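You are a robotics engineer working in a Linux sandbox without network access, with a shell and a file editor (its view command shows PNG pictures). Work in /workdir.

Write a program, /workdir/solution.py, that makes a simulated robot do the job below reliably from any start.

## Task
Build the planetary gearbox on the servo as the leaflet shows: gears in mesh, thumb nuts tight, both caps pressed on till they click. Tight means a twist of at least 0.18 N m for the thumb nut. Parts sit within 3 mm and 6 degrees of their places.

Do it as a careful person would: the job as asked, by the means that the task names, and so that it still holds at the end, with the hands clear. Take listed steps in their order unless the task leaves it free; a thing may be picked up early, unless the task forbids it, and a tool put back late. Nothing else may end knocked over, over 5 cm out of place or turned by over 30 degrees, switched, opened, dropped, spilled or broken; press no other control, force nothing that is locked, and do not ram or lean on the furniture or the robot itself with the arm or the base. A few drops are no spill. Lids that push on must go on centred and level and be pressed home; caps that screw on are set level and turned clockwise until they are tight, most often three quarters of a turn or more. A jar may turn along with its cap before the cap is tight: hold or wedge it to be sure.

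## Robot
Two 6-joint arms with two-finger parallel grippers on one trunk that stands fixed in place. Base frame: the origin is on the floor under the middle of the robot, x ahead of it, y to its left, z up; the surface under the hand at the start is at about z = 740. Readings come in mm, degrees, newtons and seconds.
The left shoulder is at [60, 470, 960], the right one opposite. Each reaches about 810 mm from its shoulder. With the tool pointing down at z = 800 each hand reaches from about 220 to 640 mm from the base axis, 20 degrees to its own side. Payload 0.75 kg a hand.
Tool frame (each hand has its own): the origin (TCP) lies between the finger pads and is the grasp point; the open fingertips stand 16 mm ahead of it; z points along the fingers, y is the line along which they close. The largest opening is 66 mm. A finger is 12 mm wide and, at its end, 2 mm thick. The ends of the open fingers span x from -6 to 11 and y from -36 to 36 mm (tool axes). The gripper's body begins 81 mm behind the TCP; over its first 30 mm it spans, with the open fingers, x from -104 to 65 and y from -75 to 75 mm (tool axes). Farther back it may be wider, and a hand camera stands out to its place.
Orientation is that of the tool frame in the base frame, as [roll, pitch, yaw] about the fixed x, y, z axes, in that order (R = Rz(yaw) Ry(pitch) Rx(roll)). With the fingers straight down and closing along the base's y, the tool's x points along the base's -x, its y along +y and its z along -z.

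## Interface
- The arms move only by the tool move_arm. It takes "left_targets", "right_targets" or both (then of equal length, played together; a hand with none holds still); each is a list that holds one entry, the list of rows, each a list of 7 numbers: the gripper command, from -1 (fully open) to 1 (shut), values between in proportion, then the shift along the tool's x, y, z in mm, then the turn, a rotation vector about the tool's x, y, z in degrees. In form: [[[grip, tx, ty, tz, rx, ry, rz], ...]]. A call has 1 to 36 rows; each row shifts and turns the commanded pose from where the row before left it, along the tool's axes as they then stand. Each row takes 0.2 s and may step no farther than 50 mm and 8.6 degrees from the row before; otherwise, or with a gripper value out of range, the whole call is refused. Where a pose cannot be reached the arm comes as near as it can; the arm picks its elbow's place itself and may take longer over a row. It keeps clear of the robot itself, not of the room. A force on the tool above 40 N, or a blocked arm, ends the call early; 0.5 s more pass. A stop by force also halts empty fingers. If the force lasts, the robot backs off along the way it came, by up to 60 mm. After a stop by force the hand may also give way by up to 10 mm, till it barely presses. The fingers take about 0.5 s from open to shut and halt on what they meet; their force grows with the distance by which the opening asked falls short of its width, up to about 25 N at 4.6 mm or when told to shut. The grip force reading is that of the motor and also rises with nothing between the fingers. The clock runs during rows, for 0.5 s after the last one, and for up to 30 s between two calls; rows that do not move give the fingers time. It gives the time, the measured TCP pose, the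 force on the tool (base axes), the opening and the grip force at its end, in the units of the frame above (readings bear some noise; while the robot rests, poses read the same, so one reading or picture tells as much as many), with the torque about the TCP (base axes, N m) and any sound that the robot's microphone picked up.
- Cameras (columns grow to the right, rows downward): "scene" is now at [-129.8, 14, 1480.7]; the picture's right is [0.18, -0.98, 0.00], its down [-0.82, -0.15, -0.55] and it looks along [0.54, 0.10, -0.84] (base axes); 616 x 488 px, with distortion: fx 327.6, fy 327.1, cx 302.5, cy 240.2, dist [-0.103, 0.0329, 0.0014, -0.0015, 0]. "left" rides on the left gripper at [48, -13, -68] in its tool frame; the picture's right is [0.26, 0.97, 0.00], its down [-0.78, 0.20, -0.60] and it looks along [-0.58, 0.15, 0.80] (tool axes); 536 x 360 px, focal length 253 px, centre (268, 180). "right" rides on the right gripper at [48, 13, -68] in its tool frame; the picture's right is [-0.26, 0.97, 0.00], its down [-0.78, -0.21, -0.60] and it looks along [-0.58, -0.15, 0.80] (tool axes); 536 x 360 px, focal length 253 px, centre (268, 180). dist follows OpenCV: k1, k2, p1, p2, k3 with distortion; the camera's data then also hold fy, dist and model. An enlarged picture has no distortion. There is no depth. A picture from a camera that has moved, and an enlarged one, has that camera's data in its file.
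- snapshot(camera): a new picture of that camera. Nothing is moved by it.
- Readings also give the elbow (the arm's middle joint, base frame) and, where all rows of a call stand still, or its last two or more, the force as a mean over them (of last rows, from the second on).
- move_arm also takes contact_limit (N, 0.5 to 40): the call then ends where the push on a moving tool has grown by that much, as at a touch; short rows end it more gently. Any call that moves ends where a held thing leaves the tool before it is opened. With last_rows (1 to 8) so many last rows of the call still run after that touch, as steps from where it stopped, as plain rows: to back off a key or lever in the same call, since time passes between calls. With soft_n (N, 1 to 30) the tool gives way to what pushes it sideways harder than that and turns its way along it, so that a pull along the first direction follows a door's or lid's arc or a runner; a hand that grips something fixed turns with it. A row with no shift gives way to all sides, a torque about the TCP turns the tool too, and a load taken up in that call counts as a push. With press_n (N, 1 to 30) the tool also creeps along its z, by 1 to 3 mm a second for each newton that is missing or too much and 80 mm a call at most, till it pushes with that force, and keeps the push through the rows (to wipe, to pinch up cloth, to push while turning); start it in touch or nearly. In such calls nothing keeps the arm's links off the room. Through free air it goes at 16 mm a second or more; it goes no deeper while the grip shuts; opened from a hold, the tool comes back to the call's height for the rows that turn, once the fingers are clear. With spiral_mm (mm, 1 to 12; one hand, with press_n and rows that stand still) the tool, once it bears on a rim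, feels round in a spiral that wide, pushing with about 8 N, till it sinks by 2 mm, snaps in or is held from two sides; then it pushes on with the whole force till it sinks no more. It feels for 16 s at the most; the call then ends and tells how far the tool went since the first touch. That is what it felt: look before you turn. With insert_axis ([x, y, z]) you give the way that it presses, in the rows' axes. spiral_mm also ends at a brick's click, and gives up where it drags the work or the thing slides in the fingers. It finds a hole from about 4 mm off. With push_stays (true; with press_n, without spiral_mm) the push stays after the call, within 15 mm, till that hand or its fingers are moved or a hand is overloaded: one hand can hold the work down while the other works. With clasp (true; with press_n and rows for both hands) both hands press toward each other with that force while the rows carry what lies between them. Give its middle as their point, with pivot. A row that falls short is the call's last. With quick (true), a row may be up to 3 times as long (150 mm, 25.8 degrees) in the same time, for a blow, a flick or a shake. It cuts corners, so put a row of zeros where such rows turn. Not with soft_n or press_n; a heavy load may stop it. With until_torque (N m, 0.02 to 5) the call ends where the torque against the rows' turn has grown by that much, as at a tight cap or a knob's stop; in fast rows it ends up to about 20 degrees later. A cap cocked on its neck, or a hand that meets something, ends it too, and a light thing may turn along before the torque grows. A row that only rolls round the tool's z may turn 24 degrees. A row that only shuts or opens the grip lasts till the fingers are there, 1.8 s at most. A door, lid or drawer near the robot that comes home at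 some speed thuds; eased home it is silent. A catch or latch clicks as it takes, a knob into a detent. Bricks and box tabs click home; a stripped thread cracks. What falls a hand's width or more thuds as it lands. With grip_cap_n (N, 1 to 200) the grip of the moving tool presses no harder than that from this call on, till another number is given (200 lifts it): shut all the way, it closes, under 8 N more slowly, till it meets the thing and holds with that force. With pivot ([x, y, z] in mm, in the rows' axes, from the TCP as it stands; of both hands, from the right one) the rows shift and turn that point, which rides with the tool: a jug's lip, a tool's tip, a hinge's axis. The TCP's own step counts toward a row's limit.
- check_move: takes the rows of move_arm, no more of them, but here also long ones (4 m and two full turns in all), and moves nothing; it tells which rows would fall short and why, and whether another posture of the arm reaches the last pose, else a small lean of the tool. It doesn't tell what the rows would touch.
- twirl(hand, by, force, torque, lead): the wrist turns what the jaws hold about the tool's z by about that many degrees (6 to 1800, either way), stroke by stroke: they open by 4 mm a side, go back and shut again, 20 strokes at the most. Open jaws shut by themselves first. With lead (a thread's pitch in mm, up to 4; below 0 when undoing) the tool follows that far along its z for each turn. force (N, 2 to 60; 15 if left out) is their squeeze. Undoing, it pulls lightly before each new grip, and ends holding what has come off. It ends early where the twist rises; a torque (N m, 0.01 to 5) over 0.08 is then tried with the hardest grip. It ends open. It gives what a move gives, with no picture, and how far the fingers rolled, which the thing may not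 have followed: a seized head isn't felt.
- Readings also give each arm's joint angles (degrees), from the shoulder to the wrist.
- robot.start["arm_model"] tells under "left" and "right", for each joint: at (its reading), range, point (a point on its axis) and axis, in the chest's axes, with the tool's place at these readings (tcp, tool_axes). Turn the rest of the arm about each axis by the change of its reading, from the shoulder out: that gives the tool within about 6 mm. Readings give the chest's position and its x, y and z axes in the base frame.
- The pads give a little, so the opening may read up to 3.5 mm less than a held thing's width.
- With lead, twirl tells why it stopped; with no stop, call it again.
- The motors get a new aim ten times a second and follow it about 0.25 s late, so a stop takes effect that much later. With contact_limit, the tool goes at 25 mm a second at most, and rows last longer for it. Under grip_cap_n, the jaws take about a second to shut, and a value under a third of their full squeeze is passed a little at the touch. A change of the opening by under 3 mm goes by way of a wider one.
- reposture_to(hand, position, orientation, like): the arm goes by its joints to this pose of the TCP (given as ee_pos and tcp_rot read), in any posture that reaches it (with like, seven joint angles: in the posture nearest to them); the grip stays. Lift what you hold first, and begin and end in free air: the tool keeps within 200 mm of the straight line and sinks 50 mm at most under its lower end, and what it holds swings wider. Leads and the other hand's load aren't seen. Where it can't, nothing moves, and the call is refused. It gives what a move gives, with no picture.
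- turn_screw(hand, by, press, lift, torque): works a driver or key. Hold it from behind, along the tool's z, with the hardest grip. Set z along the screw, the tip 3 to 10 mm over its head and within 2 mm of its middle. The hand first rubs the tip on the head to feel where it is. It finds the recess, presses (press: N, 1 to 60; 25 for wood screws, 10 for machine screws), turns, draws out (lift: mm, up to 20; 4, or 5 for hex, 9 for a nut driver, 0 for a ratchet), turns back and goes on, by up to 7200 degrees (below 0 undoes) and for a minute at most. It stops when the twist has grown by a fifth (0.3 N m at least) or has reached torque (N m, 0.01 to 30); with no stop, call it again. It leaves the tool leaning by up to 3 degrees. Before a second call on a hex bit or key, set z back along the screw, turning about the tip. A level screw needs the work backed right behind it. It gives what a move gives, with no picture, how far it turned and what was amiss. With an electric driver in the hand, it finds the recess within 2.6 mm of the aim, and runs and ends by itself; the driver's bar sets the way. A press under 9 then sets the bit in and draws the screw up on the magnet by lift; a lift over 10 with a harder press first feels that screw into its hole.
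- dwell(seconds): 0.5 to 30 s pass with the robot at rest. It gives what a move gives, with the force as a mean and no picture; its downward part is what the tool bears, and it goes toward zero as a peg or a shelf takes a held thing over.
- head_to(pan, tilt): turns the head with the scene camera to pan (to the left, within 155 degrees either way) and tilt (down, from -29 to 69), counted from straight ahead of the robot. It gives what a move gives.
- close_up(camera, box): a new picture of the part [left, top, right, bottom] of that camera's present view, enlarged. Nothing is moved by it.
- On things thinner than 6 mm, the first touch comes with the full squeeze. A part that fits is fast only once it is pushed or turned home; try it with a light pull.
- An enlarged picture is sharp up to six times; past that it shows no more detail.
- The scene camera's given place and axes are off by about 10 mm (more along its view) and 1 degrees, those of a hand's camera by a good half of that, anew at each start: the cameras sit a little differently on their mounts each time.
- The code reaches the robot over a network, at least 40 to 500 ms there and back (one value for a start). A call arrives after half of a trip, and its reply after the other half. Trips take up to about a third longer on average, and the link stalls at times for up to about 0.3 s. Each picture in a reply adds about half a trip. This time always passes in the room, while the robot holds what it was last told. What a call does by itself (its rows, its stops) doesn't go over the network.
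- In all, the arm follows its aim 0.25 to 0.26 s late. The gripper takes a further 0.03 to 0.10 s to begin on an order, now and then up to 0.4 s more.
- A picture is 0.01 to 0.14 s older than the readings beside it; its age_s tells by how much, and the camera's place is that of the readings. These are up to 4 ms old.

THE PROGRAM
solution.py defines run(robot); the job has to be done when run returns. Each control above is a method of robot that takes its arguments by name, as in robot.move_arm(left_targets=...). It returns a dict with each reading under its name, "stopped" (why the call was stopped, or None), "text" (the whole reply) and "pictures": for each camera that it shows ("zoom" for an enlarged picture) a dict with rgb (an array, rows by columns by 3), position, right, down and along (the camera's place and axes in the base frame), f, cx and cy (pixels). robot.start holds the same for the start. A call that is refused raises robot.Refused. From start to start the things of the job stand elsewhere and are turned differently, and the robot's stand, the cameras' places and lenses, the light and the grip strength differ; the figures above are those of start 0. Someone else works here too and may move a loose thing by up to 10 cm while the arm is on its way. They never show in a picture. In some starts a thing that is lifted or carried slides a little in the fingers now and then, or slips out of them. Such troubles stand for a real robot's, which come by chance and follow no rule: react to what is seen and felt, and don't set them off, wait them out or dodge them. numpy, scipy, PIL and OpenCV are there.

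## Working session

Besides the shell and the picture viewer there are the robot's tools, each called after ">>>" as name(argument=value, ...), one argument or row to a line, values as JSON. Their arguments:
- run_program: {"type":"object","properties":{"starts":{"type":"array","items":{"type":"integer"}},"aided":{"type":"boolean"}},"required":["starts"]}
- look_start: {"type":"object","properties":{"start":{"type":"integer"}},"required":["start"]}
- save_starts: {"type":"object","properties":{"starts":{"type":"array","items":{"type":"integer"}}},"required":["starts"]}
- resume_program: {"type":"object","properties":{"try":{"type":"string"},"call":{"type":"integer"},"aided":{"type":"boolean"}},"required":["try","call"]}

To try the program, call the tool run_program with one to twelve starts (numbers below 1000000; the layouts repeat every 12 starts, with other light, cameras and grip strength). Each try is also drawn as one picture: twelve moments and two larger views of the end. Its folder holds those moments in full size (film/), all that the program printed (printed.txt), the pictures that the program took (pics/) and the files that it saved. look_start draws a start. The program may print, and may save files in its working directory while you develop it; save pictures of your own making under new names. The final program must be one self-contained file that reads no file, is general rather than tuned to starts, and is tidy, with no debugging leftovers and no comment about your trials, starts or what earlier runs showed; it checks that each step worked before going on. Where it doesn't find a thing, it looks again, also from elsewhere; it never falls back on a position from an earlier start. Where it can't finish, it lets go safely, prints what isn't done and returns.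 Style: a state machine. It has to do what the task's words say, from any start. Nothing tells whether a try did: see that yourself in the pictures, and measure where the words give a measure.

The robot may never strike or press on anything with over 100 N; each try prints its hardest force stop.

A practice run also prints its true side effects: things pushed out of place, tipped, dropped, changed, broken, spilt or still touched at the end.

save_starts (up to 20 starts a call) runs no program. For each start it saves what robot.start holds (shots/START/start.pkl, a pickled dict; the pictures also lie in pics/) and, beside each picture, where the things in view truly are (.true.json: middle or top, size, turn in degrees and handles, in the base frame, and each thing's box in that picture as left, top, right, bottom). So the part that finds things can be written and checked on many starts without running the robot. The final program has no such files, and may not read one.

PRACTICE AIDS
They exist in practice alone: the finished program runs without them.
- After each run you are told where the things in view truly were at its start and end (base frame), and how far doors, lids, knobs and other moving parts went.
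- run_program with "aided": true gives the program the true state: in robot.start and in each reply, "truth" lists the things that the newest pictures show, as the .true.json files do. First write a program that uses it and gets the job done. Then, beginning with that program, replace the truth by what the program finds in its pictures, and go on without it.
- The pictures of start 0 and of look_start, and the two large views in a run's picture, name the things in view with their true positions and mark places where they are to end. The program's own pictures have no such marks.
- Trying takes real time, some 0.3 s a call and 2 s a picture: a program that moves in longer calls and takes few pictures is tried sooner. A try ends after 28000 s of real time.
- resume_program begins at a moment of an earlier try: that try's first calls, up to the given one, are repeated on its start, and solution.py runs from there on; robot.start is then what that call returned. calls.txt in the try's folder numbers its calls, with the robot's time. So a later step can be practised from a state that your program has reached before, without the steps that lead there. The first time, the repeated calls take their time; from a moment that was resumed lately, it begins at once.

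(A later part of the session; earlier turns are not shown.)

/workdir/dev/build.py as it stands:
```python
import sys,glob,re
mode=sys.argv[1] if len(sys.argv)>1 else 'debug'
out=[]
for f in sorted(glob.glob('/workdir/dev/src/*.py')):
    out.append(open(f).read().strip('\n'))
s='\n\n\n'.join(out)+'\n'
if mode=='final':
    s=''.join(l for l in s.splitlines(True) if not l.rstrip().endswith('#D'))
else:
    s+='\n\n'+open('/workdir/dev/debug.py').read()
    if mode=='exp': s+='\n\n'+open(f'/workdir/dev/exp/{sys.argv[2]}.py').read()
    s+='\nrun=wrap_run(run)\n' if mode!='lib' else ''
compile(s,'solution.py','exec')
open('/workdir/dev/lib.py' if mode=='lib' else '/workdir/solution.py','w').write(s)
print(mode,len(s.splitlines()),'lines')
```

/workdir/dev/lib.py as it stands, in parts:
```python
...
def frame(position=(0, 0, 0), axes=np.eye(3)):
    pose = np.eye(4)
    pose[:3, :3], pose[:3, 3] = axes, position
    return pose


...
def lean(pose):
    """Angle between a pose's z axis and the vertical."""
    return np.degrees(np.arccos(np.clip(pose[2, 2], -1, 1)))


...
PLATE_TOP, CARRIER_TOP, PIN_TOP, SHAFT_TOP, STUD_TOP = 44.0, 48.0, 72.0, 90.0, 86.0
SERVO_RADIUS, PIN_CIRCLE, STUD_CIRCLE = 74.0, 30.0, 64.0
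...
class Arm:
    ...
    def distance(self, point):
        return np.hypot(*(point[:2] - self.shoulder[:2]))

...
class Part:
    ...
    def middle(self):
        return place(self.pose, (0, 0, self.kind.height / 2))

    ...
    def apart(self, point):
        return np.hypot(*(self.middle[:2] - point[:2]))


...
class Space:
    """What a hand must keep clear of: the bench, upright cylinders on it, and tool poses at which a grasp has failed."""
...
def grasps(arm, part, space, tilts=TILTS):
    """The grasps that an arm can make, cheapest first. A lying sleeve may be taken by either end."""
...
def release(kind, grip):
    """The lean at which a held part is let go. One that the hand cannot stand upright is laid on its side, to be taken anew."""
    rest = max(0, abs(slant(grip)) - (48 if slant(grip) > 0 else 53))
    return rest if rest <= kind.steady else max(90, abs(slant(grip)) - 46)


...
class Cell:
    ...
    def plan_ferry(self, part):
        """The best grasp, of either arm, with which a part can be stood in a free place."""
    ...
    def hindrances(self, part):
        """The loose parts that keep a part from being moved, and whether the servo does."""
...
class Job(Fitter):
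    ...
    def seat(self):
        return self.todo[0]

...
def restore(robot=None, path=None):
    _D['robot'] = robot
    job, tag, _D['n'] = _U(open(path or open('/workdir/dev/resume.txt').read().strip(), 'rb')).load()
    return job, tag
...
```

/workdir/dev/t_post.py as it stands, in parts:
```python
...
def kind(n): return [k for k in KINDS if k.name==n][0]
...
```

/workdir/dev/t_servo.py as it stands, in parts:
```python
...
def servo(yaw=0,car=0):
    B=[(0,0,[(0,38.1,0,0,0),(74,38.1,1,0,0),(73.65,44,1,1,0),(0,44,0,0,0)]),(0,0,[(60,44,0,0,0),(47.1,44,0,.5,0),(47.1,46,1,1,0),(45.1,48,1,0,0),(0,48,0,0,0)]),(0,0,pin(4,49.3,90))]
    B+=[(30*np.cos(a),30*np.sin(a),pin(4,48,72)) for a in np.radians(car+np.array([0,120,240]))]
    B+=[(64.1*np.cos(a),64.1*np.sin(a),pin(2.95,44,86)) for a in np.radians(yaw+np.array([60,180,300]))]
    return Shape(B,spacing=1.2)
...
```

```bash
cd /workdir/dev; cat src/60_bench.py src/70_plan.py; cat exp/drop.py; cat debug.py
```

```text
# ---------------------------------------------------------------- the bench and the loose parts

TABLE_HEIGHT, BOARD_THICKNESS, BOARD_HALF = 740.0, 9.0, np.array([140.0, 315.0])
MAP_ORIGIN, MAP_CELL, MAP_SIZE = np.array([120.0, -480.0]), 2.0, (380, 570)


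class Part:
    """A loose part: its pose has the origin at its foot and z along its axis. One that is `aboard` lies on the servo."""

    def __init__(self, kind, pose, score=0.8, evidence=0.0):
        self.kind, self.pose, self.score, self.evidence = kind, pose, score, evidence
        self.inspected = self.aboard = False
        if kind is SLEEVE and pose[2, 2] < -0.5:
            self.pose = self.overturned

    @property
    def middle(self):
        return place(self.pose, (0, 0, self.kind.height / 2))

    @property
    def overturned(self):
        """The pose with the origin at its top and z toward its foot."""
        return self.pose @ frame((0, 0, self.kind.height), rot("y", 180))

    def apart(self, point):
        return np.hypot(*(self.middle[:2] - point[:2]))


class Board:
    """The edges of the board, with the origin in the middle of its top."""

    def edges(self, eye):
        corners = np.c_[BOARD_HALF * [(1, 1), (-1, 1), (-1, -1), (1, -1)], np.zeros(4)]
        found = []
        for a, b in zip(corners, np.roll(corners, -1, axis=0)):
            points = np.linspace(a, b, 60)[2:-2]
            facing = np.cross(b - a, eye - a)[2] < 0
            for drop, weight in ((0, 0.4), (BOARD_THICKNESS, 1.0)) if facing else ((0, 1.0),):
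                found.append((points - (0, 0, drop), np.tile((b - a) / norm(b - a), (len(points), 1)), np.full(len(points), weight)))
        return [np.concatenate(part) for part in zip(*found)]


class Bench:
    """The table, the board on it and the large things round them, mapped from one picture."""

    def __init__(self, view, servo):
        self.top, self.table = servo[2, 3], servo[2, 3] - BOARD_THICKNESS
        self.board = frame(servo[:3, 3])
        if not self.track(view, 90, 150):
            raise Trouble("the board is not to be seen")
        flat = self._from_above(view, view.coloured(TABLE_COLOUR), self.table)
        flat |= self.inland(self._grid(self.top)).reshape(MAP_SIZE) > -8
        taken = cv2.morphologyEx(1 - flat, cv2.MORPH_OPEN, disc(32 / MAP_CELL))
        taken = np.pad(taken[8:-8, 8:-8], 8, constant_values=1)
        self.room = MAP_CELL * (cv2.distanceTransform(1 - taken, cv2.DIST_L2, 5) - cv2.distanceTransform(taken, cv2.DIST_L2, 5))

    def track(self, view, turn, reach):
        """Notes where the board lies, up to so many degrees and mm from where it was. Tells whether it shows."""
        poses = [inv(view.eye) @ self.board @ frame(axes=rot("z", yaw)) for yaw in range(-turn, turn + 1, 2)]
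        fit = search(view, Board(), poses, doubt([100, 100, 1, 0.1, 0.1, 3]), reach, 6)[0]
        log("board", fit.score, fit.share, (view.eye @ fit.pose)[:3, 3], bearing((view.eye @ fit.pose)[:3, 0]))  #D
        if fit.score > 0.35:
            self.board = levelled(view.eye @ fit.pose)
            self.board[2, 3] = self.top
        return fit.score > 0.35

    @staticmethod
    def _grid(height):
        cells = np.indices(MAP_SIZE).reshape(2, -1).T
        return np.c_[MAP_ORIGIN + MAP_CELL * cells, np.full(len(cells), height)]

    def _from_above(self, view, mask, height):
        pixels = view.pixels(self._grid(height)).reshape(*MAP_SIZE, 2).astype(np.float32)
        return cv2.remap(mask, pixels, None, cv2.INTER_NEAREST)

    @staticmethod
    def _cells(points):
        cells = np.round((np.asarray(points)[..., :2] - MAP_ORIGIN) / MAP_CELL).astype(int)
        return tuple(np.moveaxis(np.clip(cells, 0, np.subtract(MAP_SIZE, 1)), -1, 0))

    def inland(self, points):
        """How far points lie within the board's edge; below zero outside it."""
        local = (np.asarray(points)[..., :2] - self.board[:2, 3]) @ self.board[:2, :2]
        return (BOARD_HALF - np.abs(local)).min(axis=-1)

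    def downhill(self, point):
        """The bearing that leads straight over the board's nearest edge."""
        local = (point[:2] - self.board[:2, 3]) @ self.board[:2, :2]
        axis = np.argmin(BOARD_HALF - np.abs(local))
        return bearing(self.board[:2, axis] * local[axis])

    def level(self, points, margin=0.0):
        return np.where(self.inland(points) > -margin, self.top, self.table)

    def clear(self, points):
        """How far points are from the large things round the work; below zero among them."""
        return self.room[self._cells(points)]


def resting(kind, view, pixel, axes, level):
    """The pose of a part whose middle shows at a pixel and whose lowest point is at a level."""
    centre = np.array([0, 0, kind.height / 2])
    return frame(view.meet(pixel, level - ((kind.hull - centre) @ axes[2]).min()) - axes @ centre, axes)


def likeness(view, kind, pose):
    """How well a part's patch in the picture agrees with the pixels of its colour, from 0 to 1."""
    inside = np.bitwise_or.reduce([view.patch(place(pose, piece)) for piece in kind.pieces])
    band = int(np.clip(4 * view.f / pose[2, 3], 2, 25))
    x, y, width, height = cv2.boundingRect(inside)
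    box = np.s_[max(y - band, 0):y + height + band, max(x - band, 0):x + width + band]
    inside, free, mask = inside[box], view.free[box], view.coloured(kind.colour)[box]
    around = cv2.dilate(inside, disc(band)) - inside
    within, without = ((mask * free * region).sum() / max((free * region).sum(), 1) for region in (inside, around))
    return np.clip((within - without) / kind.vivid, 0, 1)


def wrong_way_up(view, pose):
    """Whether the magnet cap shows its red bore where a pose has its grey magnet, or the other way round."""
    facing = -pose[:3, 2] @ pose[:3, 3] / norm(pose[:3, 3])
    middle = view.patch(place(pose, drum((2.2, MAGNET.height * (facing > 0))))) * view.free
    grey = (view.coloured(GREY) * middle).sum()
    return abs(facing) > 0.25 and (grey < 0.2 * middle.sum() if facing > 0 else grey > 0.8 * middle.sum())


def judged(view, kind, fit):
    """The part that a fit stands for, scored by its edges and its colour."""
    alike = likeness(view, kind, fit.pose)
    part = Part(kind, view.eye @ fit.pose, fit.score * min(1, 0.4 + fit.share) * alike ** 0.5, fit.evidence * alike)
    if kind is MAGNET and wrong_way_up(view, fit.pose):
        part.pose = part.overturned
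    return part


def tipped(tilt, way, yaw=0.0):
    """The axes of a part that leans by an angle toward a bearing."""
    return rot("z", way) @ rot("y", tilt) @ rot("z", yaw - way)


def fit_part(view, kind, pixel, bench, slack, thorough, known=None):
    """The part of a kind that shows within `slack` mm of a pixel: upright, or if `thorough` in any posture."""
    spot = view.meet(pixel, bench.top + kind.height / 2)
    inland = bench.inland(spot)
    levels = [level for level, near in ((bench.top, inland > -slack - 8), (bench.table, inland < slack + 8)) if near]

    def attempt(attitudes, levels, deviations, keep):
        poses = [inv(view.eye) @ resting(kind, view, pixel, axes, level) for axes in attitudes for level in levels]
        spread = doubt(deviations, frame((0, 0, kind.height / 2)))
        return [judged(view, kind, fit) for fit in search(view, kind.shape, poses, spread, slack, keep)]

    upright = [rot("z", yaw) for yaw in (range(0, 120, 6) if kind is COVER else [0])]
    found = [part for level in levels for part in attempt(upright, [level], [20, 20, 1.5, 1, 1, 4], 2)]
    for part in found:
        inland = bench.inland(part.middle)
        if inland < -2 if part.middle[2] > bench.top + (kind.height - BOARD_THICKNESS) / 2 else inland > 3 - kind.radius:
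            part.score *= 0.85
    best = max(found, key=lambda part: part.score)
    if thorough:
        attitudes = []
        if abs(bench.inland(best.pose[:3, 3])) < kind.radius + 6:
            attitudes += [(tilt, bench.downhill(spot)) for tilt in (8, 16, 24, 35, 50, 65) if tilt * kind.radius < 900]
        if best.score < 0.7 and kind.lying:
            attitudes += [(tilt, way) for tilt in [25] * (kind is not SLEEVE) + kind.lying for way in range(0, 360, 8)]
        others = attempt([rot("y", 180)], levels, [20, 20, 1.5, 1, 1, 4], 2) if kind.lying else []
        if attitudes:
            others += attempt([tipped(*attitude, bearing(best.pose[:2, 0])) for attitude in attitudes], levels[-1:], [5, 5, 5, 8, 8, 4], 14)
        if known is not None and lean(known) > 3:
            others += fit_anyhow(view, kind, [known], 4, 2)
        best = max([best] + others, key=lambda part: part.evidence * (1.12 if part is best else 1))
        sunk = bench.level(best.middle, -kind.radius) - place(best.pose, kind.hull)[:, 2].min()
        if lean(best.pose) > 60 and sunk > 0:
            best.pose = frame(view.meet(view.pixels(best.middle[None])[0], best.middle[2] + sunk) - best.middle) @ best.pose
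    return best


def fit_anyhow(view, kind, poses, reach, keep):
    """The parts of a kind that show near some poses, whatever they rest on."""
    spread = doubt([6, 6, 6, 8, 8, 4], frame((0, 0, kind.height / 2)))
    return [judged(view, kind, fit) for fit in search(view, kind.shape, [inv(view.eye) @ pose for pose in poses], spread, reach, keep)]


def fit_fallen(view, kind, middles, reach, known=None):
    """The part of a kind that shows in any posture with its middle within `reach` mm of one of some points."""
    if kind.lying:
        attitudes = [(0, 0), (180, 0)] + [(tilt, way) for tilt in {25, 55, 90, 125} for way in range(0, 360, 20)]
    else:
        attitudes = [(tilt, way, yaw) for tilt, ways in ((0, 1), (10, 6), (22, 12)) for way in np.arange(ways) * 360 / ways
                     for yaw in range(0, 120 if kind is COVER else 1, 20)]
    view.focus(kind.colour, 6)
    poses = [frame(middle, tipped(*attitude)) @ frame((0, 0, -kind.height / 2)) for middle in middles for attitude in attitudes]
    found = fit_anyhow(view, kind, poses, reach, 16) + ([] if known is None else fit_anyhow(view, kind, [known], reach, 2))
    centre = frame((0, 0, kind.height / 2))
    for part in sorted(found, key=lambda part: -part.evidence)[:3]:
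        rocked = [part.pose @ centre @ nudge([0, 0, 0, x, y, 0]) @ inv(centre) for x in range(-14, 15, 7) for y in range(-14, 15, 7)]
        found += fit_anyhow(view, kind, rocked, 4, 4)
    return max(found, key=lambda part: part.evidence)


def spot_parts(view, kind, bench, thorough=False):
    """The parts of a kind that the patches of its colour in a picture turn out to be."""
    scale = view.f / norm(view.meet(view.size / 2, bench.top) - view.eye[:3, 3])
    width = kind.waist if kind is COVER else 2 * kind.radius
    mask = cv2.morphologyEx(view.coloured(kind.colour) * view.free, cv2.MORPH_OPEN, disc(max(1, (1.8 if kind in (SLEEVE, COVER) else 0.7) * scale)))
    mask = cv2.morphologyEx(mask, cv2.MORPH_CLOSE, disc((5 if kind is COVER else 2) * scale))
    count, labels, stats, centres = cv2.connectedComponentsWithStats(mask)
    found = []
    for label in range(1, count):
        spot = view.meet(centres[label], bench.top + kind.height / 2)
        area = stats[label, cv2.CC_STAT_AREA] * (norm(spot - view.eye[:3, 3]) / view.f) ** 2
        fill = area / (width * (0.75 * kind.height + 0.55 * width))
        if (0.25 if kind is COVER else 0.12) < fill < 3.2 and bench.clear(spot) > (-50 if thorough else -12):
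            seeds = [centres[label]]
            if fill > 1.3:
                pixels = np.argwhere(labels == label)[:, ::-1].astype(np.float32)
                seeds += list(cv2.kmeans(pixels, 2, None, (3, 10, 0.5), 2, cv2.KMEANS_PP_CENTERS)[2])
            found += [fit_part(view, kind, seed, bench, 6 + 0.35 * kind.radius, thorough) for seed in seeds]
    return found


def sift(parts, eye, least=0.25):
    """The likeliest parts that can lie there together, as seen from an eye."""
    kept = []
    for part in sorted(parts, key=lambda part: -part.score - 0.25 * (part.kind.radius > 20)):
        sight = part.middle - eye
        crowded = any(norm(np.cross(sight, other.middle - eye)) / norm(sight) < min(other.kind.radius, 24) + 1
                      or other.kind is RING and 36 < part.apart(other.middle) < 57
                      or other.kind is COVER and part.kind is SLEEVE and part.apart(other.middle) < 74 for other in kept)
        if part.score > least and not crowded:
            kept.append(part)
    return kept
# ---------------------------------------------------------------- planning grasps and ways

HOVER, OVERTURNED, WORST_GRASP = 55.0, 135.0, 75.0
TILTS = (0, 12, 24, 34, 42, 49, 52, 55, 62, 70, 78, 90, -24, -34, -42, -48, -56, -66, -76, -90)
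HAND_BODY = np.array(
    [(x, y, z) for x, z in ((-32, -81), (-5, -81), (22, -81), (-32, -105), (22, -105)) for y in np.linspace(-75, 75, 9)]
    + [(x, y, z) for x, z in ((-55, -90), (-80, -92), (-104, -94), (-100, -115)) for y in (-24, 0, 24)]
    + [(x, y, z) for x, z in ((40, -68), (56, -65), (65, -73), (65, -90), (45, -110)) for y in (-25, 0, 25)]
    + [(*polar(42, angle), z) for angle in range(0, 360, 45) for z in (-150, -195, -240)], float)


def hand_points(width, fine=False):
    """Points that outline the hand in the tool's frame, the fingertips first; no thin post passes between `fine` ones."""
    fingers = Fingers(width)
    slices = [fingers.corners(side, back) for back in (range(0, 66, 5) if fine else (0, 7, 14, 24, 36, 50, 65)) for side in (-1, 1)]
    faces = [np.linspace(corners[k], corners[k + 2], 8)[1:-1] for corners in slices for k in (0, 1) if fine]
    return np.vstack(slices + faces + [HAND_BODY])


def bulk(part):
    """Upright cylinders (x, y, radius, top, bottom) that hold a part."""
    if part.kind is RING:
        return [(x, y, 8, z, 0) for x, y, z in place(part.pose, drum((48, RING.height)))]
    if lean(part.pose) < 10:
        return [(*part.pose[:2, 3], radius, part.pose[2, 3] + top, 0) for radius, _, top in part.kind.drums]
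    hull = place(part.pose, part.kind.hull)
    return [(*part.middle[:2], norm(hull[:, :2] - part.middle[:2], axis=1).max(), hull[:, 2].max(), 0)]


def servo_bulk(servo):
    """Upright cylinders that hold the servo and all that can be on it."""
    x, y, foot = servo[:3, 3]
    return [(x, y, 67, foot + 38, 0), (x, y, SERVO_RADIUS + 1, foot + 93, foot + 38), (x, y, 24, foot + 102, 0)]


def servo_pieces(servo, mounted):
    """Upright cylinders that follow the servo and the parts on it closely, for a hand that has to go in between."""
    posts = [(*place(servo, (x, y, 0))[:2], radius, servo[2, 3] + top, 0) for x, y, radius, _, top in servo_shape().solids]
    posts += [post for kind, point in mounted for post in bulk(Part(kind, servo @ frame(point)))]
    return [(x, y, radius - (3.5 if radius in (8, 17) else 1), top - 2, 0) for x, y, radius, top, _ in posts]


class Space:
    """What a hand must keep clear of: the bench, upright cylinders on it, and tool poses at which a grasp has failed."""

    def __init__(self, bench, posts, failures=()):
        self.bench, self.posts, self.failures = bench, np.array([(0, 0, 0, 0, 0)] + posts, float), failures

    def gap_to_things(self, points):
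        x, y, radius, top, bottom = self.posts.T[:, :, None]
        upright = np.maximum(points[:, 2] - top, bottom - points[:, 2])
        return np.maximum(np.hypot(points[:, 0] - x, points[:, 1] - y) - radius, upright).min()

    def gap_to_bench(self, points):
        return (points[:, 2] - self.bench.level(points, 2)).min()

    def trespass(self, points):
        """How deep low points reach in among the large things, whose heights are not known."""
        return np.minimum(8 - self.bench.clear(points), (self.bench.table + 110 - points[:, 2]) / 2).max()

    def crowding(self, pose, points):
        """A cost that grows as the hand comes near things."""
        points = place(pose, points)
        return (max(0, 7 - self.gap_to_things(points)) ** 2 + max(0, 7 - self.gap_to_bench(points[24:])) ** 2
                + 4 * max(0, 1 - self.gap_to_bench(points[:24])) ** 2 + 0.8 * max(0, self.trespass(points)))


def upright_frame(pose):
    """A part's pose with the spin about its own axis taken out."""
    tilt = np.cross((0, 0, 1), pose[:3, 2])
    axis = tilt / norm(tilt) if norm(tilt) > 1e-6 else np.array([1.0, 0, 0])
    return frame(pose[:3, 3], nudge(np.r_[0, 0, 0, axis * lean(pose)])[:3, :3])


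class Grasp:
    """A way to take a part: the fingers close across `yaw`, and lean by `tilt` about the line along which they close."""

    def __init__(self, arm, part, yaw, tilt, reverse=False):
        self.arm, self.part, self.yaw, self.tilt, self.cost = arm, part, yaw, tilt, np.inf
        kind = part.kind
        self.part_pose = base = part.overturned if reverse else part.pose
        self.waist, hold = kind.waist, kind.hold
        radius, bottom, top = max(kind.drums)
        if lean(base) > OVERTURNED:
            base, self.waist, hold = part.overturned, 2 * radius, max(kind.height - bottom - 9, 2)
        elif abs(tilt) > 72 and top - bottom > 5:
            self.waist, hold = 2 * radius, (bottom + top) / 2 - 4
        elif part.aboard:
            hold = kind.height - 5.5
        self.opening = min(self.waist + (8 if part.aboard else 14), OPEN_WIDTH)
        cos, sin = np.abs(polar(1, tilt))
        self.pose = (upright_frame(base) @ frame((0, 0, hold + 4 * cos + 5 * sin), rot("z", yaw))
                     @ frame((0, 48.5 * (kind is RING), 0), rot("y", -tilt) @ FINGERS_DOWN)
                     @ frame((-(kind is not NUT) * 1.5 - 2 * sin, 0, -12)))
        self.grip = inv(self.pose) @ self.part_pose

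    def assess(self, space):
        """Notes and returns how awkward and how crowded the grasp is, and how badly the camera sees the part before it."""
        if self.pose[2, 2] < -0.54:
            self.cost = max(awkwardness(self.arm, self.pose), awkwardness(self.arm, self.backed(HOVER)))
        if self.cost < np.inf:
            points, backs = hand_points(self.opening, self.part.aboard), range(0, 56, 6) if self.part.aboard else (0, 25, HOVER)
            sight = np.linspace(self.part.middle, (self.backed(HOVER) @ self.arm.mount)[:3, 3], 8)[1:]
            self.cost += (max(space.crowding(self.backed(back), points) for back in backs) * (0.6 if self.part.aboard else 1)
                          + np.clip(space.trespass(sight) - 8, 0, 20) + np.clip(4 - space.gap_to_things(sight), 0, 12)
                          + 0.15 * abs(self.tilt) + 20 * (release(self.part.kind, self.grip) >= 90)
                          + 12 * sum(norm(gap(failure, self.pose)) < 24 for failure in space.failures))
        return self.cost

    def backed(self, distance):
        return backed(self.pose, distance)

    def sweep(self):
        """The points that the hand passes through on its way in."""
        return np.vstack([place(self.backed(back), hand_points(self.opening)) for back in (0, 25, HOVER)])


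def backed(pose, distance):
    """A tool pose drawn back, half along the fingers and half upward."""
    way = np.array([0, 0, 1]) - pose[:3, 2]
    return frame(way * distance / norm(way)) @ pose


def awkwardness(arm, pose):
    """A cost for joint angles near their limits; infinite beyond them."""
    joints = arm.solve(pose)
    if (joints < JOINT_LOW).any() or (joints > JOINT_HIGH).any():
        return np.inf
    return 0.03 * abs(joints[5]) + 0.04 * abs(joints[3]) + 0.4 * max(0, 40 - joints[2]) + 0.4 * max(0, 26 - joints[4])


def grasps(arm, part, space, tilts=TILTS):
    """The grasps that an arm can make, cheapest first. A lying sleeve may be taken by either end."""
    leaning = lean(part.pose)
    lying = 60 < leaning < OVERTURNED
    swing = bearing(part.pose[:3, 2] if 30 < leaning < 150 else part.middle - arm.shoulder)
    tilts = [tilt for tilt in tilts if (30 < abs(tilt) < 56 if leaning > OVERTURNED else lying or abs(tilt) < 56)]
    found = [Grasp(arm, part, swing + yaw, tilt, reverse) for yaw in range(-180, 180, 15) for tilt in tilts
             for reverse in {False, lying and part.kind is SLEEVE}]
    return sorted((grasp for grasp in found if grasp.assess(space) < WORST_GRASP), key=lambda grasp: grasp.cost)


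def slant(grip):
    """The angle between the fingers and the axis of a part that they hold at the pose `grip`."""
    return np.degrees(np.arctan2(grip[0, 2], -grip[2, 2]))


def release(kind, grip):
    """The lean at which a held part is let go. One that the hand cannot stand upright is laid on its side, to be taken anew."""
    rest = max(0, abs(slant(grip)) - (48 if slant(grip) > 0 else 53))
    return rest if rest <= kind.steady else max(90, abs(slant(grip)) - 46)


def footing(kind, grip):
    """The frame (tool axes) that lies on the bench when a part, held at the pose `grip`, is put down."""
    axes = rot("y", np.sign(slant(grip)) * release(kind, grip)) @ grip[:3, :3]
    hull = place(grip, kind.hull) @ axes
    return frame(axes @ np.r_[hull[:, :2].mean(axis=0), hull[:, 2].min()], axes)


def righting(arm, part, space):
    """How hard it is for an arm to take a lying part so that it can stand it upright."""
    tilts = [(0, 62), (180, -56), (0, min(50 + part.kind.steady, 90))]
    return min(50, *(Grasp(arm, part, bearing(part.pose[:3, 2]) + yaw, tilt).assess(space) for yaw, tilt in tilts))


def way(arm, start, goal, space, points):
    """The stops of the lowest way from one tool pose to another that passes clear over things, level if it can be; or None."""
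    ends = [place(pose, points) for pose in (start, goal)]
    near = max(0, *map(space.trespass, ends))
    level_ways = [(height - start[2, 3], height - goal[2, 3]) for height in max(start[2, 3], goal[2, 3]) + np.arange(0, 200, 12)]
    for rises in level_ways + sorted(itertools.product((0, 25, 60, 110), repeat=2), key=sum):
        up, over = (arm.within_reach(raised(pose, rise)) for pose, rise in zip((start, goal), rises))
        legs = [arm.line(a, b, 25, 12) for a, b in ((start, up), (up, over), (over, goal))]
        joints = np.array([arm.solve(pose) for leg in legs for pose in leg])
        if (joints[:, 3:] < JOINT_LOW[3:] - 2).any() or (joints[:, 3:] > JOINT_HIGH[3:] + 4).any():
            continue
        rising, level, sinking = (np.vstack([place(pose, points) for pose in leg]) for leg in legs)
        if (space.gap_to_things(level) > 14 and space.gap_to_bench(level) > 14 and space.trespass(level) <= near
                and all(space.gap_to_things(leg) > min(space.gap_to_things(end), 10) - 3 for leg, end in zip((rising, sinking), ends))):
            return [up, over, goal]
    return None
# test harness: opens the jaws on some carries to exercise the recovery
_start = int(_os.getcwd().split('start')[-1]); _rng = np.random.default_rng(_start * 7 + int(_os.getcwd().split('/')[-1][:3])); _dropped = set()
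_D['max'] = 1500
P_DROP = 0.33
_travel = Cell.travel
def _drop_travel(self, arm, goal):
    key = len(self.todo)
    if arm.held and key not in _dropped and _rng.random() < P_DROP and norm(goal[:3, 3] - PARKS[arm.side]) > 1:
        _dropped.add(key)
        self.park(self.right if arm is self.left else self.left); arm.synchronise()
        stops = way(arm, arm.tool, goal, self.space(), self.outline(arm))
        if stops:
            path = arm.line(stops[0], stops[1], 5, 2)
            k = int(len(path) * (_rng.random() if _rng.random() < .6 else 1 - .25 * _rng.random()))
            arm.move(stops[0], path[min(k, len(path) - 1)], step=30)
            name = arm.held.kind.name; where = (arm.tool @ arm.held.pose)[:3, 3]
            arm.jaws(min(arm.width + 14, 66))
            log('INJECT', name, where, 'servo dist', norm(where[:2] - self.servo[:2, 3]), 'lean', lean(arm.tool @ arm.held.pose))
            raise Trouble('test drop')
    return _travel(self, arm, goal)
Cell.travel = _drop_travel
_give_up = Job.on_give_up
def _skip(self):
    log('SKIP', self.seat.kind.name, self.faults, truth(self.seat.kind.name))
    for arm in self.arms:
        self.withdraw(arm)
        if arm.held: arm.jaws(66); arm.held = None
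    seat = self.todo.pop(0); seat.kind.count -= 1
    self.parts = [p for p in self.parts if not self.aboard(p)]
    self.rounds = self.setbacks = self.retries = self.shifts = 0; self.brought = False; self.lost = self.cramped = self.goal = None
    return 'decide'
Job.on_give_up = _skip
_recover = Job.on_recover
def _short(self):
    return 'give_up' if self.setbacks > 4 or self.rounds > 14 else _recover(self)
Job.on_recover = _short
_screw = Job.on_screw
def _quick(self):
    if len(self.todo) == 4: return _screw(self)
    self.left.relax(); self.let_go(self.left, NUT.waist); self.mounted.append((NUT, self.seat.point(self.height))); self.todo.pop(0)
    self.rounds = self.setbacks = self.retries = self.shifts = 0; self.brought = False
    return 'decide'
Job.on_screw = _quick
_work = Fitter.work_down
def _shallow(self, arm, seat, yaw):
    if seat.kind in (MAGNET, ENCODER) and _start % 2:
        return self.lower(arm, seat, yaw, seat.height + 3)
    return _work(self, arm, seat, yaw)
Fitter.work_down = _shallow
import time as _time, pickle as _pickle, traceback as _tb, os as _os
np.set_printoptions(precision=2, suppress=True, linewidth=220)
_D = dict(t0=_time.time(), t=0.0, n=0, log=None, pics=[], truth=None, k=0)
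def log(*a):
    s = '%4d %6.1f ' % (_D['n'], _D['t']) + ' '.join(('%.2f' % x) if isinstance(x, (float, np.floating)) else str(x) for x in a)
    if _D['log'] is None: print(s)
    else: _D['log'].write(s + '\n'); _D['log'].flush()
def overlay(view, items, sc=1):
    im = cv2.resize(np.ascontiguousarray(view.rgb[:, :, ::-1]), None, fx=sc, fy=sc, interpolation=cv2.INTER_CUBIC)
    for k, (shape, pose) in enumerate(items):
        px = view.trace(shape, pose)[1]
        for u in ((px[view.usable(px)] + .5) * sc - .5).round().astype(int):
            im[u[1], u[0]] = [(255, 0, 255), (0, 255, 0), (255, 255, 0)][k % 3]
    return im
def shot(tag, view, items=(), **extra):
    if _D['log'] is None: return
    _os.makedirs('dbg', exist_ok=True); _D['k'] += 1
    name = 'dbg/%04d_%s' % (_D['n'], tag.replace(' ', '_'))
    im = overlay(view, items); cv2.putText(im, name[4:], (4, 14), 0, .5, (0, 255, 255), 1); cv2.imwrite(name + '.jpg', im, [1, 92])
    _pickle.dump(dict(png=cv2.imencode('.png', view.rgb)[1], f=view.f, centre=view.centre, free=np.packbits(view.free), eye=getattr(view, 'eye', None), poses=[p for s, p in items], **extra), open(name + '.pkl', 'wb'))
class _Guard(BaseException): pass
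class _Spy:
    def __init__(s, r): s._r = r; s.start = r.start; s.Refused = r.Refused; _D['truth'] = r.start.get('truth'); s._f = open('replies.txt', 'w')
    def __getattr__(s, name):
        def call(**k):
            _D['n'] += 1
            if _D['n'] > _D.get('max', 1450) or _time.time() - _D['t0'] > 11000: raise _Guard()
            try: r = getattr(s._r, name)(**k)
            except s._r.Refused as e:
                log('REFUSED', name, e); _D['n'] -= 1; raise
            _D['t'] = r.get('time_s', _D['t'])
            if r.get('truth'): _D['truth'] = r['truth']
            odd = [l for l in r['text'].replace(' | ', '\n').splitlines() if 'stops so far' not in l and not l.startswith(('stops so far', 'time_s', 'left_', 'right_', 'chest', 'head pan', 'left joints', 'right joints', 'taken')) and 'it has an f' not in l]
            if odd: log('  >>', name, ' | '.join(odd))
            s._f.write('%d %s %s\n%s\n' % (_D['n'], name, {a: (np.round(b, 2).tolist() if 'targets' in a else b) for a, b in k.items()}, r['text'])); s._f.flush()
            return r
        return call
class _P(_pickle.Pickler):
    def persistent_id(s, o):
        if isinstance(o, _Spy): return '_robot'
        if isinstance(o, Seat): return SEATS.index(o)
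        if isinstance(o, (type, Kind)):
            for k, v in globals().items():
                if v is o and (isinstance(o, Kind) or o.__module__ == Kind.__module__): return k
class _U(_pickle.Unpickler):
    def persistent_load(s, k): return SEATS[k] if isinstance(k, int) else _D.get('robot') if k == '_robot' else globals().get(k, Job)
def checkpoint(job, tag):
    if _D['log'] is None: return
    _os.makedirs('ck', exist_ok=True); log('==', tag)
    if _os.path.exists('ck/%d.pkl' % _D['n']): return
    _P(open('ck/%d.pkl' % _D['n'], 'wb')).dump((job, tag, _D['n']))
def restore(robot=None, path=None):
    _D['robot'] = robot
    job, tag, _D['n'] = _U(open(path or open('/workdir/dev/resume.txt').read().strip(), 'rb')).load()
    return job, tag
def truth(name=''):
    return [(t['name'][:9], t['centre'], t['tilt'], t['yaw']) for t in _D['truth'] or [] if name in t['name']]
def wrap_run(inner):
    def outer(robot):
        _D['log'] = open('log.txt', 'w'); t0 = _time.time(); c0 = _time.process_time()
        try: inner(_Spy(robot))
        except (Exception, _Guard):
            log(_tb.format_exc()); print(_tb.format_exc()[-700:])
        log('real %.0f s, cpu %.0f s' % (_time.time() - t0, _time.process_time() - c0))
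    return outer
```

```bash
cd /workdir/dev; cat > t_far.py <<'EOF'
import sys,time
from lib import *
def load(run,s,n):
    c,tag=restore(None,f'/workdir/runs/{run}_start{s}/ck/{n}.pkl')
    for k,v in dict(lost=None,tows=0,brought=False,failures=[]).items():
        if not hasattr(c,k): setattr(c,k,v)
    for a in c.arms: a.out_of_step=False
    if c.home is not None and np.shape(c.home)!=(4,4): c.home=frame(c.home,c.servo[:3,:3])
    for p in c.parts+c.ghosts:
        if not hasattr(p,'aboard'): p.aboard=bool(p.apart(c.servo[:3,3])<SERVO_RADIUS+5 and p.middle[2]>c.servo[2,3]+PLATE_TOP)
    return c
def show(c,p):
    t=time.time(); plan=c.plan_ferry(p); t=time.time()-t
    print(' ',p.kind.name,p.middle.round(),'aboard' if p.aboard else '','lean',round(lean(p.pose)),'dist',[round(a.distance(p.middle)) for a in c.arms],'plan',plan and (round(plan[0]),plan[1].arm.side,plan[1].tilt,round(plan[1].cost),round(release(p.kind,plan[1].grip))),'%.1fs'%t)
    if not plan:
        t=time.time(); h=c.hindrances(p); free=[g for a in c.arms for g in grasps(a,p,Space(c.bench,[]))]
        print('     hindr',h and ([o.kind.name for o in h[0]],h[1]),'free',[(g.tilt,round(g.cost)) for g in free[:6]],'%.1fs'%(time.time()-t))
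if __name__=='__main__':
  for a in sys.argv[1:]:
    r,s,n,name=a.split(':'); c=load(r,s,n); print(a,'servo',c.servo[:3,3].round(),'seat',c.seat.kind.name)
    for p in c.parts:
        if name in p.kind.name and name or p.aboard: show(c,p)
EOF
python3 build.py lib; (python3 t_sur.py > /tmp/sur.txt 2>&1 &) ; python3 t_far.py 027:112:980:cover 027:112:371: 027:112:398: 027:113:314: 027:113:413: 027:115:507: 027:121:492: 2>&1 | tail -40; sleep 20; cat /tmp/sur.txt
```

```text
lib 2288 lines
027:112:980:cover servo [531. 346. 749.] seat cover
  cover [630. -55. 759.]  lean 0 dist [774, 705] plan None 0.2s
     hindr (['thumb nut', 'thumb nut'], False) free [(34, 6), (42, 7), (42, 8), (42, 9), (-34, 11), (-34, 11)] 0.2s
027:112:371: servo [466. 207. 750.] seat planet gear
  planet gear [473. 242. 819.] aboard lean 52 dist [472, 823] plan (17, 'left', 12, 12, 0) 1.1s
027:112:398: servo [466. 207. 749.] seat planet gear
  planet gear [474. 241. 818.] aboard lean 47 dist [473, 822] plan (14, 'left', 24, 9, 0) 1.3s
027:113:314: servo [461. 188. 747.] seat planet gear
  planet gear [483. 206. 809.] aboard lean 91 dist [498, 798] plan (69, 'left', 42, 59, 0) 0.8s
027:113:413: servo [462. 188. 747.] seat planet gear
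027:115:507: servo [472. 271. 748.] seat magnet cap
  magnet cap [459. 296. 801.] aboard lean 15 dist [436, 864] plan (29, 'left', 12, 23, 0) 1.8s
027:121:492: servo [492. 260. 748.] seat magnet cap
  magnet cap [466. 268. 799.] aboard lean 37 dist [453, 842] plan (45, 'left', -24, 41, 0) 0.8s
```

```bash
cd /workdir/dev; sleep 100; cat /tmp/sur.txt; cat src/30_parts.py
```

```text
   0    0.0 board 0.94 1.00 [539.21 126.2  745.82] 0.48
0 t 5.0 77 19 board [539. 126. 745.] 0.5 miss []
     [thumb nut [441. -96. 752.] 0.68 lean 0] [thumb nut [744. 276. 743.] 0.33 lean 0] [spacer sleeve [752.  96. 751.] 0.28 lean 0]
   0    0.0 board 0.93 1.00 [553.49 115.18 746.41] 0.99
1 t 5.0 66 17 board [553. 115. 746.] 1.0 miss []
     spacer [542.0, -188.0] e3.1 s0.69 lean 0/0;
   0    0.0 board 0.93 1.00 [537.29 113.1  746.59] -0.66
2 t 4.9 68 18 board [537. 113. 746.] -0.7 miss []
     planet [585.0, 443.0] e8.1 s0.47 lean 0/25; sun [386.0, 188.0] e4.5 s0.40 lean 1/20; [spacer sleeve [738.  58. 752.] 0.28 lean 0]
   0    0.0 board 0.94 1.00 [542.17 118.46 746.1 ] 0.10
3 t 6.3 81 18 board [542. 118. 746.] 0.1 miss []
     [thumb nut [ 431. -176.  753.] 0.63 lean 0] [spacer sleeve [749.  91. 752.] 0.27 lean 0]
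   0    0.0 board 0.96 1.00 [547.61 118.29 747.34] -0.31
4 t 3.6 54 17 board [548. 118. 747.] -0.3 miss []
     [thumb nut [275. -36. 745.] 0.75 lean 0] spacer [381.0, 228.0] e8.8 s0.36 lean 0/90;
   0    0.0 board 0.92 1.00 [539.11 122.8  747.36] 0.31
5 t 4.3 75 18 board [539. 123. 747.] 0.3 miss []
     [thumb nut [427.  72. 754.] 0.66 lean 0] [thumb nut [732. 299. 745.] 0.32 lean 0]
   0    0.0 board 0.89 1.00 [523.56 114.42 745.71] -0.85
6 t 7.6 80 19 board [524. 114. 746.] -0.8 miss []
     [thumb nut [399. 105. 752.] 0.72 lean 0] [spacer sleeve [738.  54. 752.] 0.29 lean 0] [thumb nut [716. 240. 743.] 0.25 lean 0]
   0    0.0 board 0.93 0.99 [561.41 116.89 747.26] 0.16
7 t 4.9 77 15 board [561. 117. 747.] 0.2 miss ['flanged bush', 'thumb nut']
     [flanged bush [681. 199. 758.] 0.71 lean 0] planet [682.0, 445.0] e6.8 s0.55 lean 0/17;
   0    0.0 board 0.91 1.00 [540.06 120.48 745.01] -0.33
8 t 5.7 79 18 board [540. 120. 745.] -0.3 miss []
     [thumb nut [662. 147. 752.] 0.27 lean 0]
   0    0.0 board 0.93 1.00 [541.63 121.99 746.77] 0.11
9 t 5.6 79 18 board [542. 122. 747.] 0.1 miss []
     spacer [677.0, 91.0] e13.6 s0.81 lean 0/0; [thumb nut [420. 103. 753.] 0.69 lean 0] planet [405.0, 445.0] e8.6 s0.53 lean 0/23; [spacer sleeve [743.  61. 753.] 0.29 lean 0]
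   0    0.0 board 0.91 1.00 [540.33 121.08 746.67] 0.23
10 t 6.5 89 19 board [540. 121. 746.] 0.2 miss []
     [thumb nut [ 414. -152.  753.] 0.70 lean 0] [thumb nut [727. 232. 745.] 0.31 lean 0] [spacer sleeve [751.  52. 752.] 0.29 lean 0]
   0    0.0 board 0.90 1.00 [538.45 119.68 746.13] -0.17
11 t 6.0 79 18 board [538. 120. 746.] -0.2 miss []
     planet [498.0, 444.0] e9.2 s0.43 lean 0/24; [spacer sleeve [744.  70. 752.] 0.26 lean 0]
# ---------------------------------------------------------------- the kit

PLATE_TOP, CARRIER_TOP, PIN_TOP, SHAFT_TOP, STUD_TOP = 44.0, 48.0, 72.0, 90.0, 86.0
SERVO_RADIUS, PIN_CIRCLE, STUD_CIRCLE = 74.0, 30.0, 64.0


def bore(radius, height):
    return [(radius + 0.85, height, 0.6, 0.6, 0), (radius, height - 0.85, 1, 0.6, 0), (radius, 0, 0, 0, 0)]


def post(radius, foot, top):
    return [(radius + 5, foot, 0, 0, 0), (radius, foot, 0, 0.5, 1), (radius, top - 1.3, 1, 0, 0),
            (radius - 1.3, top, 1, 0, 0), (0, top, 0, 0, 0)]


def gear(height, hole):
    return [(0, 0, 0, 0, 0), (hole + 0.4, 0, 0, 1, 0), (11.7, 0, 0, 0, 0), (12.5, 0.75, 0.4, 0, 0), (12.5, 11.45, 0, 0.4, 0),
            (11.7, 12.25, 0.5, 0.5, 0), (9.97, 12.25, 0, 0.6, 1), (9.97, height - 0.75, 1, 0.6, 0),
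            (9.25, height, 1, 0.6, 0)] + bore(hole, height)


def cap(radius, height, edge, dot, hole):
    return [(0, 0, 0, 0, 0), (hole, 0, 0, 1, 0), (radius - edge, 0, 1, 0, 0), (radius, edge, 1, 0, 1), (radius, height - edge, 1, 0.6, 0),
            (radius - edge, height, 1, 0, 0), (dot, height, 0, 1, 0), (0, height, 0, 0, 0)]


class Kind:
    """One kind of part.

    `drums` (radius, bottom, top) make up its bulk. `waist` is the width that is gripped, with the fingertips
    `hold` above its foot. `lying` are the tilts at which it rests on its side. `colour` holds one or more sets of
    ranges of hue, saturation and brightness, within which the share `vivid` of it lies. `pieces` are the convex
    pieces of it that hide what lies behind, where those are not its drums.
    """

    def __init__(self, name, count, drums, waist, hold, lying, colour, vivid, profile, extras=(), pieces=None):
        self.name, self.count, self.drums, self.waist, self.hold = name, count, drums, waist, hold
        self.lying, self.colour, self.vivid = lying, colour, vivid
        self.radius, _, self.height = np.max(drums, axis=0)
        self.steady = 0.65 * bearing((0.45 * self.height, drums[0][0]))    # let go at this lean, it drops on its foot
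        bulk = [drum((radius, bottom), (radius, top)) for radius, bottom, top in drums]
        self.hull, self.pieces = np.vstack(bulk), pieces or bulk
        self.bodies = [(0, 0, profile)] + list(extras)
        self.shape = Shape(self.bodies, spacing=0.5 if self.radius < 30 else 1.2)


TABLE_COLOUR = (162, 202, 0.14, 0.6, 0.3, 9)
BLACK = (-40, 320, 0, 0.22, 0, 0.55, -40, 320, 0, 0.36, 0, 0.26, -40, 320, 0, 0.5, 0, 0.17, -40, 320, 0, 0.8, 0, 0.1)
DARK, GREY = (-40, 320, 0, 0.6, 0, 0.4), (-40, 320, 0, 0.35, 0, 9)
WHITE = (-40, 320, 0, 0.07, 0.5, 9, -40, 20, 0, 0.15, 0.5, 9, 80, 320, 0, 0.15, 0.5, 9)

RING = Kind("ring gear", 1, [(54.5, 0, 17.5)], 12, 6, [], (203, 235, 0.4, 1, 0.15, 9), 0.7, [
    (48, 0, 0, 0, 0), (54.5, 0, 1, 0, 1), (54.5, 17.3, 1, 1, 0), (47.9, 17.3, 0.3, 0.3, 0), (47.8, 16, 0, 0, 0)],
    pieces=[np.array([[*polar(radius, angle + edge), z] for radius in (44, 54.5) for edge in (0, 15) for z in (0, 17.5)])
            for angle in range(0, 360, 15)])
BUSH = Kind("flanged bush", 3, [(9, 0, 1.5), (6, 0, 22)], 12, 10, [98], (27, 100, 0.5, 1, 0.12, 1.1), 0.6, [
    (0, 0, 0, 0, 0), (4.6, 0, 0, 1, 0), (8.95, 0, 0.6, 0, 0), (8.95, 1.5, 1, 0.6, 0), (5.93, 1.5, 0, 0.6, 1),
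    (5.93, 22, 1, 0.6, 0), (4.2, 22, 1, 0.3, 0), (4.2, 0, 0, 0, 0)])
PLANET = Kind("planet gear", 3, [(17, 2, 11), (10, 0, 22)], 20, 14.5, [90, 122], (12, 33, 0.56, 1, 0.2, 9), 0.8,
              gear(22, 6.2))
SUN = Kind("sun gear", 1, [(17, 2, 11), (10, 0, 31)], 20, 20, [90, 109], (42, 68, 0.55, 1, 0.4, 9), 0.8,
           gear(31, 4.2))
MAGNET = Kind("magnet cap", 1, [(9, 0, 13.8)], 18, 3.5, [90], (-20, 11, 0.3, 1, 0.25, 9), 0.75,
              cap(8.93, 13.8, 0.5, 4, 4.2))
SLEEVE = Kind("spacer sleeve", 3, [(7.5, 0, 30)], 15, 19, [90], BLACK, 0.85, [
    (0, 0, 0, 0, 0), (4.15, 0, 0, 0.6, 0), (7.5, 0, 1, 1, 1), (7.5, 30, 1, 1, 0), (4.15, 30, 0.6, 0.6, 0),
    (3.3, 29.1, 0, 0, 0)])
COVER = Kind("cover", 1, [(74, 0, 4.5), (18, 4.5, 21.4)], 36, 8, [], DARK, 0.7, [
    (0, 4.4, 0, 0, 0), (73.8, 4.4, 0, 0, 0), (73.8, 4.5, 1, 1, 0), (72.1, 4.5, 0, 0.7, 0), (17.9, 4.5, 0, 1, 1),
    (17.9, 21.3, 1, 1, 0), (11.1, 21.3, 1, 0.5, 0), (11.1, 0, 0, 0, 0)],
    extras=[(*polar(STUD_CIRCLE, angle), [(9, 4.5, 0, 0, 0), (6.7, 4.5, 0, 1, 0), (4, 4.5, 0, 1, 0), (0, 4.5, 0, 0, 0)])
            for angle in (60, 180, 300)],
    pieces=[drum((18, 4.5), (18, 21.4))])
NUT = Kind("thumb nut", 3, [(7, 0, 5), (13, 5, 14)], 26, 4.5, [45, 90], WHITE, 0.8, [
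    (0, 0, 0, 0, 0), (3.7, 0, 0, 1, 0), (7, 0, 1, 1, 0.5), (7, 5, 0, 0.5, 0), (13.03, 5, 1, 0.6, 1),
    (13.03, 14, 1, 1, 0)] + bore(3.3, 14))
ENCODER = Kind("encoder cap", 1, [(22, 0, 17)], 44, 5, [90], (105, 160, 0.3, 1, 0.15, 9), 0.75,
               cap(21.9, 17, 1, 9.1, 18.2))
KINDS = [RING, BUSH, PLANET, SUN, MAGNET, SLEEVE, COVER, NUT, ENCODER]


def servo_shape(mounted=()):
    """The servo with the parts (kind, position) that sit on it."""
    kinds = [kind for kind, _ in mounted]
    bodies = [(0, 0, [(0, 38.1, 0, 0, 0), (74, 38.1, 1, 0, 0), (73.65, PLATE_TOP, 1, 1, 0), (0, PLATE_TOP, 0, 0, 0)]),
              (0, 0, post(3.95, 49.3, SHAFT_TOP))]
    if RING not in kinds:
        bodies.append((0, 0, [(60, PLATE_TOP, 0, 0, 0), (47.1, PLATE_TOP, 0, 0.5, 0), (47.1, 46, 1, 1, 0),
                              (45.1, CARRIER_TOP, 1, 0, 0), (0, CARRIER_TOP, 0, 0, 0)]))
    bodies += [(*polar(PIN_CIRCLE, angle), post(3.95, CARRIER_TOP, PIN_TOP)) for angle in (0, 120, 240)]
    bodies += [(*polar(STUD_CIRCLE, angle), post(2.95, PLATE_TOP, STUD_TOP)) for angle in (60, 180, 300)]
    bodies += [(x + dx, y + dy, np.array(profile) + [0, z, 0, 0, 0]) for kind, (x, y, z) in mounted for dx, dy, profile in kind.bodies]
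    shape = Shape(bodies, spacing=1.0)
    if RING in kinds:
        shape.solids = [solid for solid in shape.solids if solid[2] != RING.radius]
        shape.solids += [(*polar(49, angle), 5.5, PLATE_TOP, 61) for angle in range(0, 360, 8)]
    return shape


class Fingers:
    """The outline of both fingers in the tool's frame, at a given opening."""

    def __init__(self, width):
        self.half = max(width, 0) / 2

    def corners(self, side, back):
        """The four corners of a finger's cross-section, so far back from its tip."""
        inner = self.half + 0.1 * back
        outer = self.half + 2 + 0.43 * back
        far, near = -1.85 - 0.355 * back, 7.93 + 0.195 * back
        return np.array([[x, side * y, 16 - back] for x in (far, near) for y in (inner, outer)])

    def edges(self, eye):
        share = np.linspace(0.06, 0.94, 30)[:, None]
        lines = []
        for side in (-1, 1):
            tip = self.corners(side, 0)
            lines += [(tip[0], tip[2]), (tip[0], self.corners(side, 45)[0]), (tip[3], self.corners(side, 22)[3])]
        points = np.concatenate([a + share * (b - a) for a, b in lines])
        tangents = np.repeat([(b - a) / norm(b - a) for a, b in lines], len(share), axis=0)
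        return points, tangents, np.ones(len(points))

    def patches(self):
        """Convex pieces that cover the fingers as the hand's camera sees them."""
        for side in (-1, 1):
            yield np.vstack([self.corners(side, 0), self.corners(side, 62)])
            yield np.array([[x, side * y, z] for x, z in ((16, -16), (-10, -16), (24, -34), (24, -46), (-20, -46))
                            for y in (self.half + 7, self.half + 45)])
```

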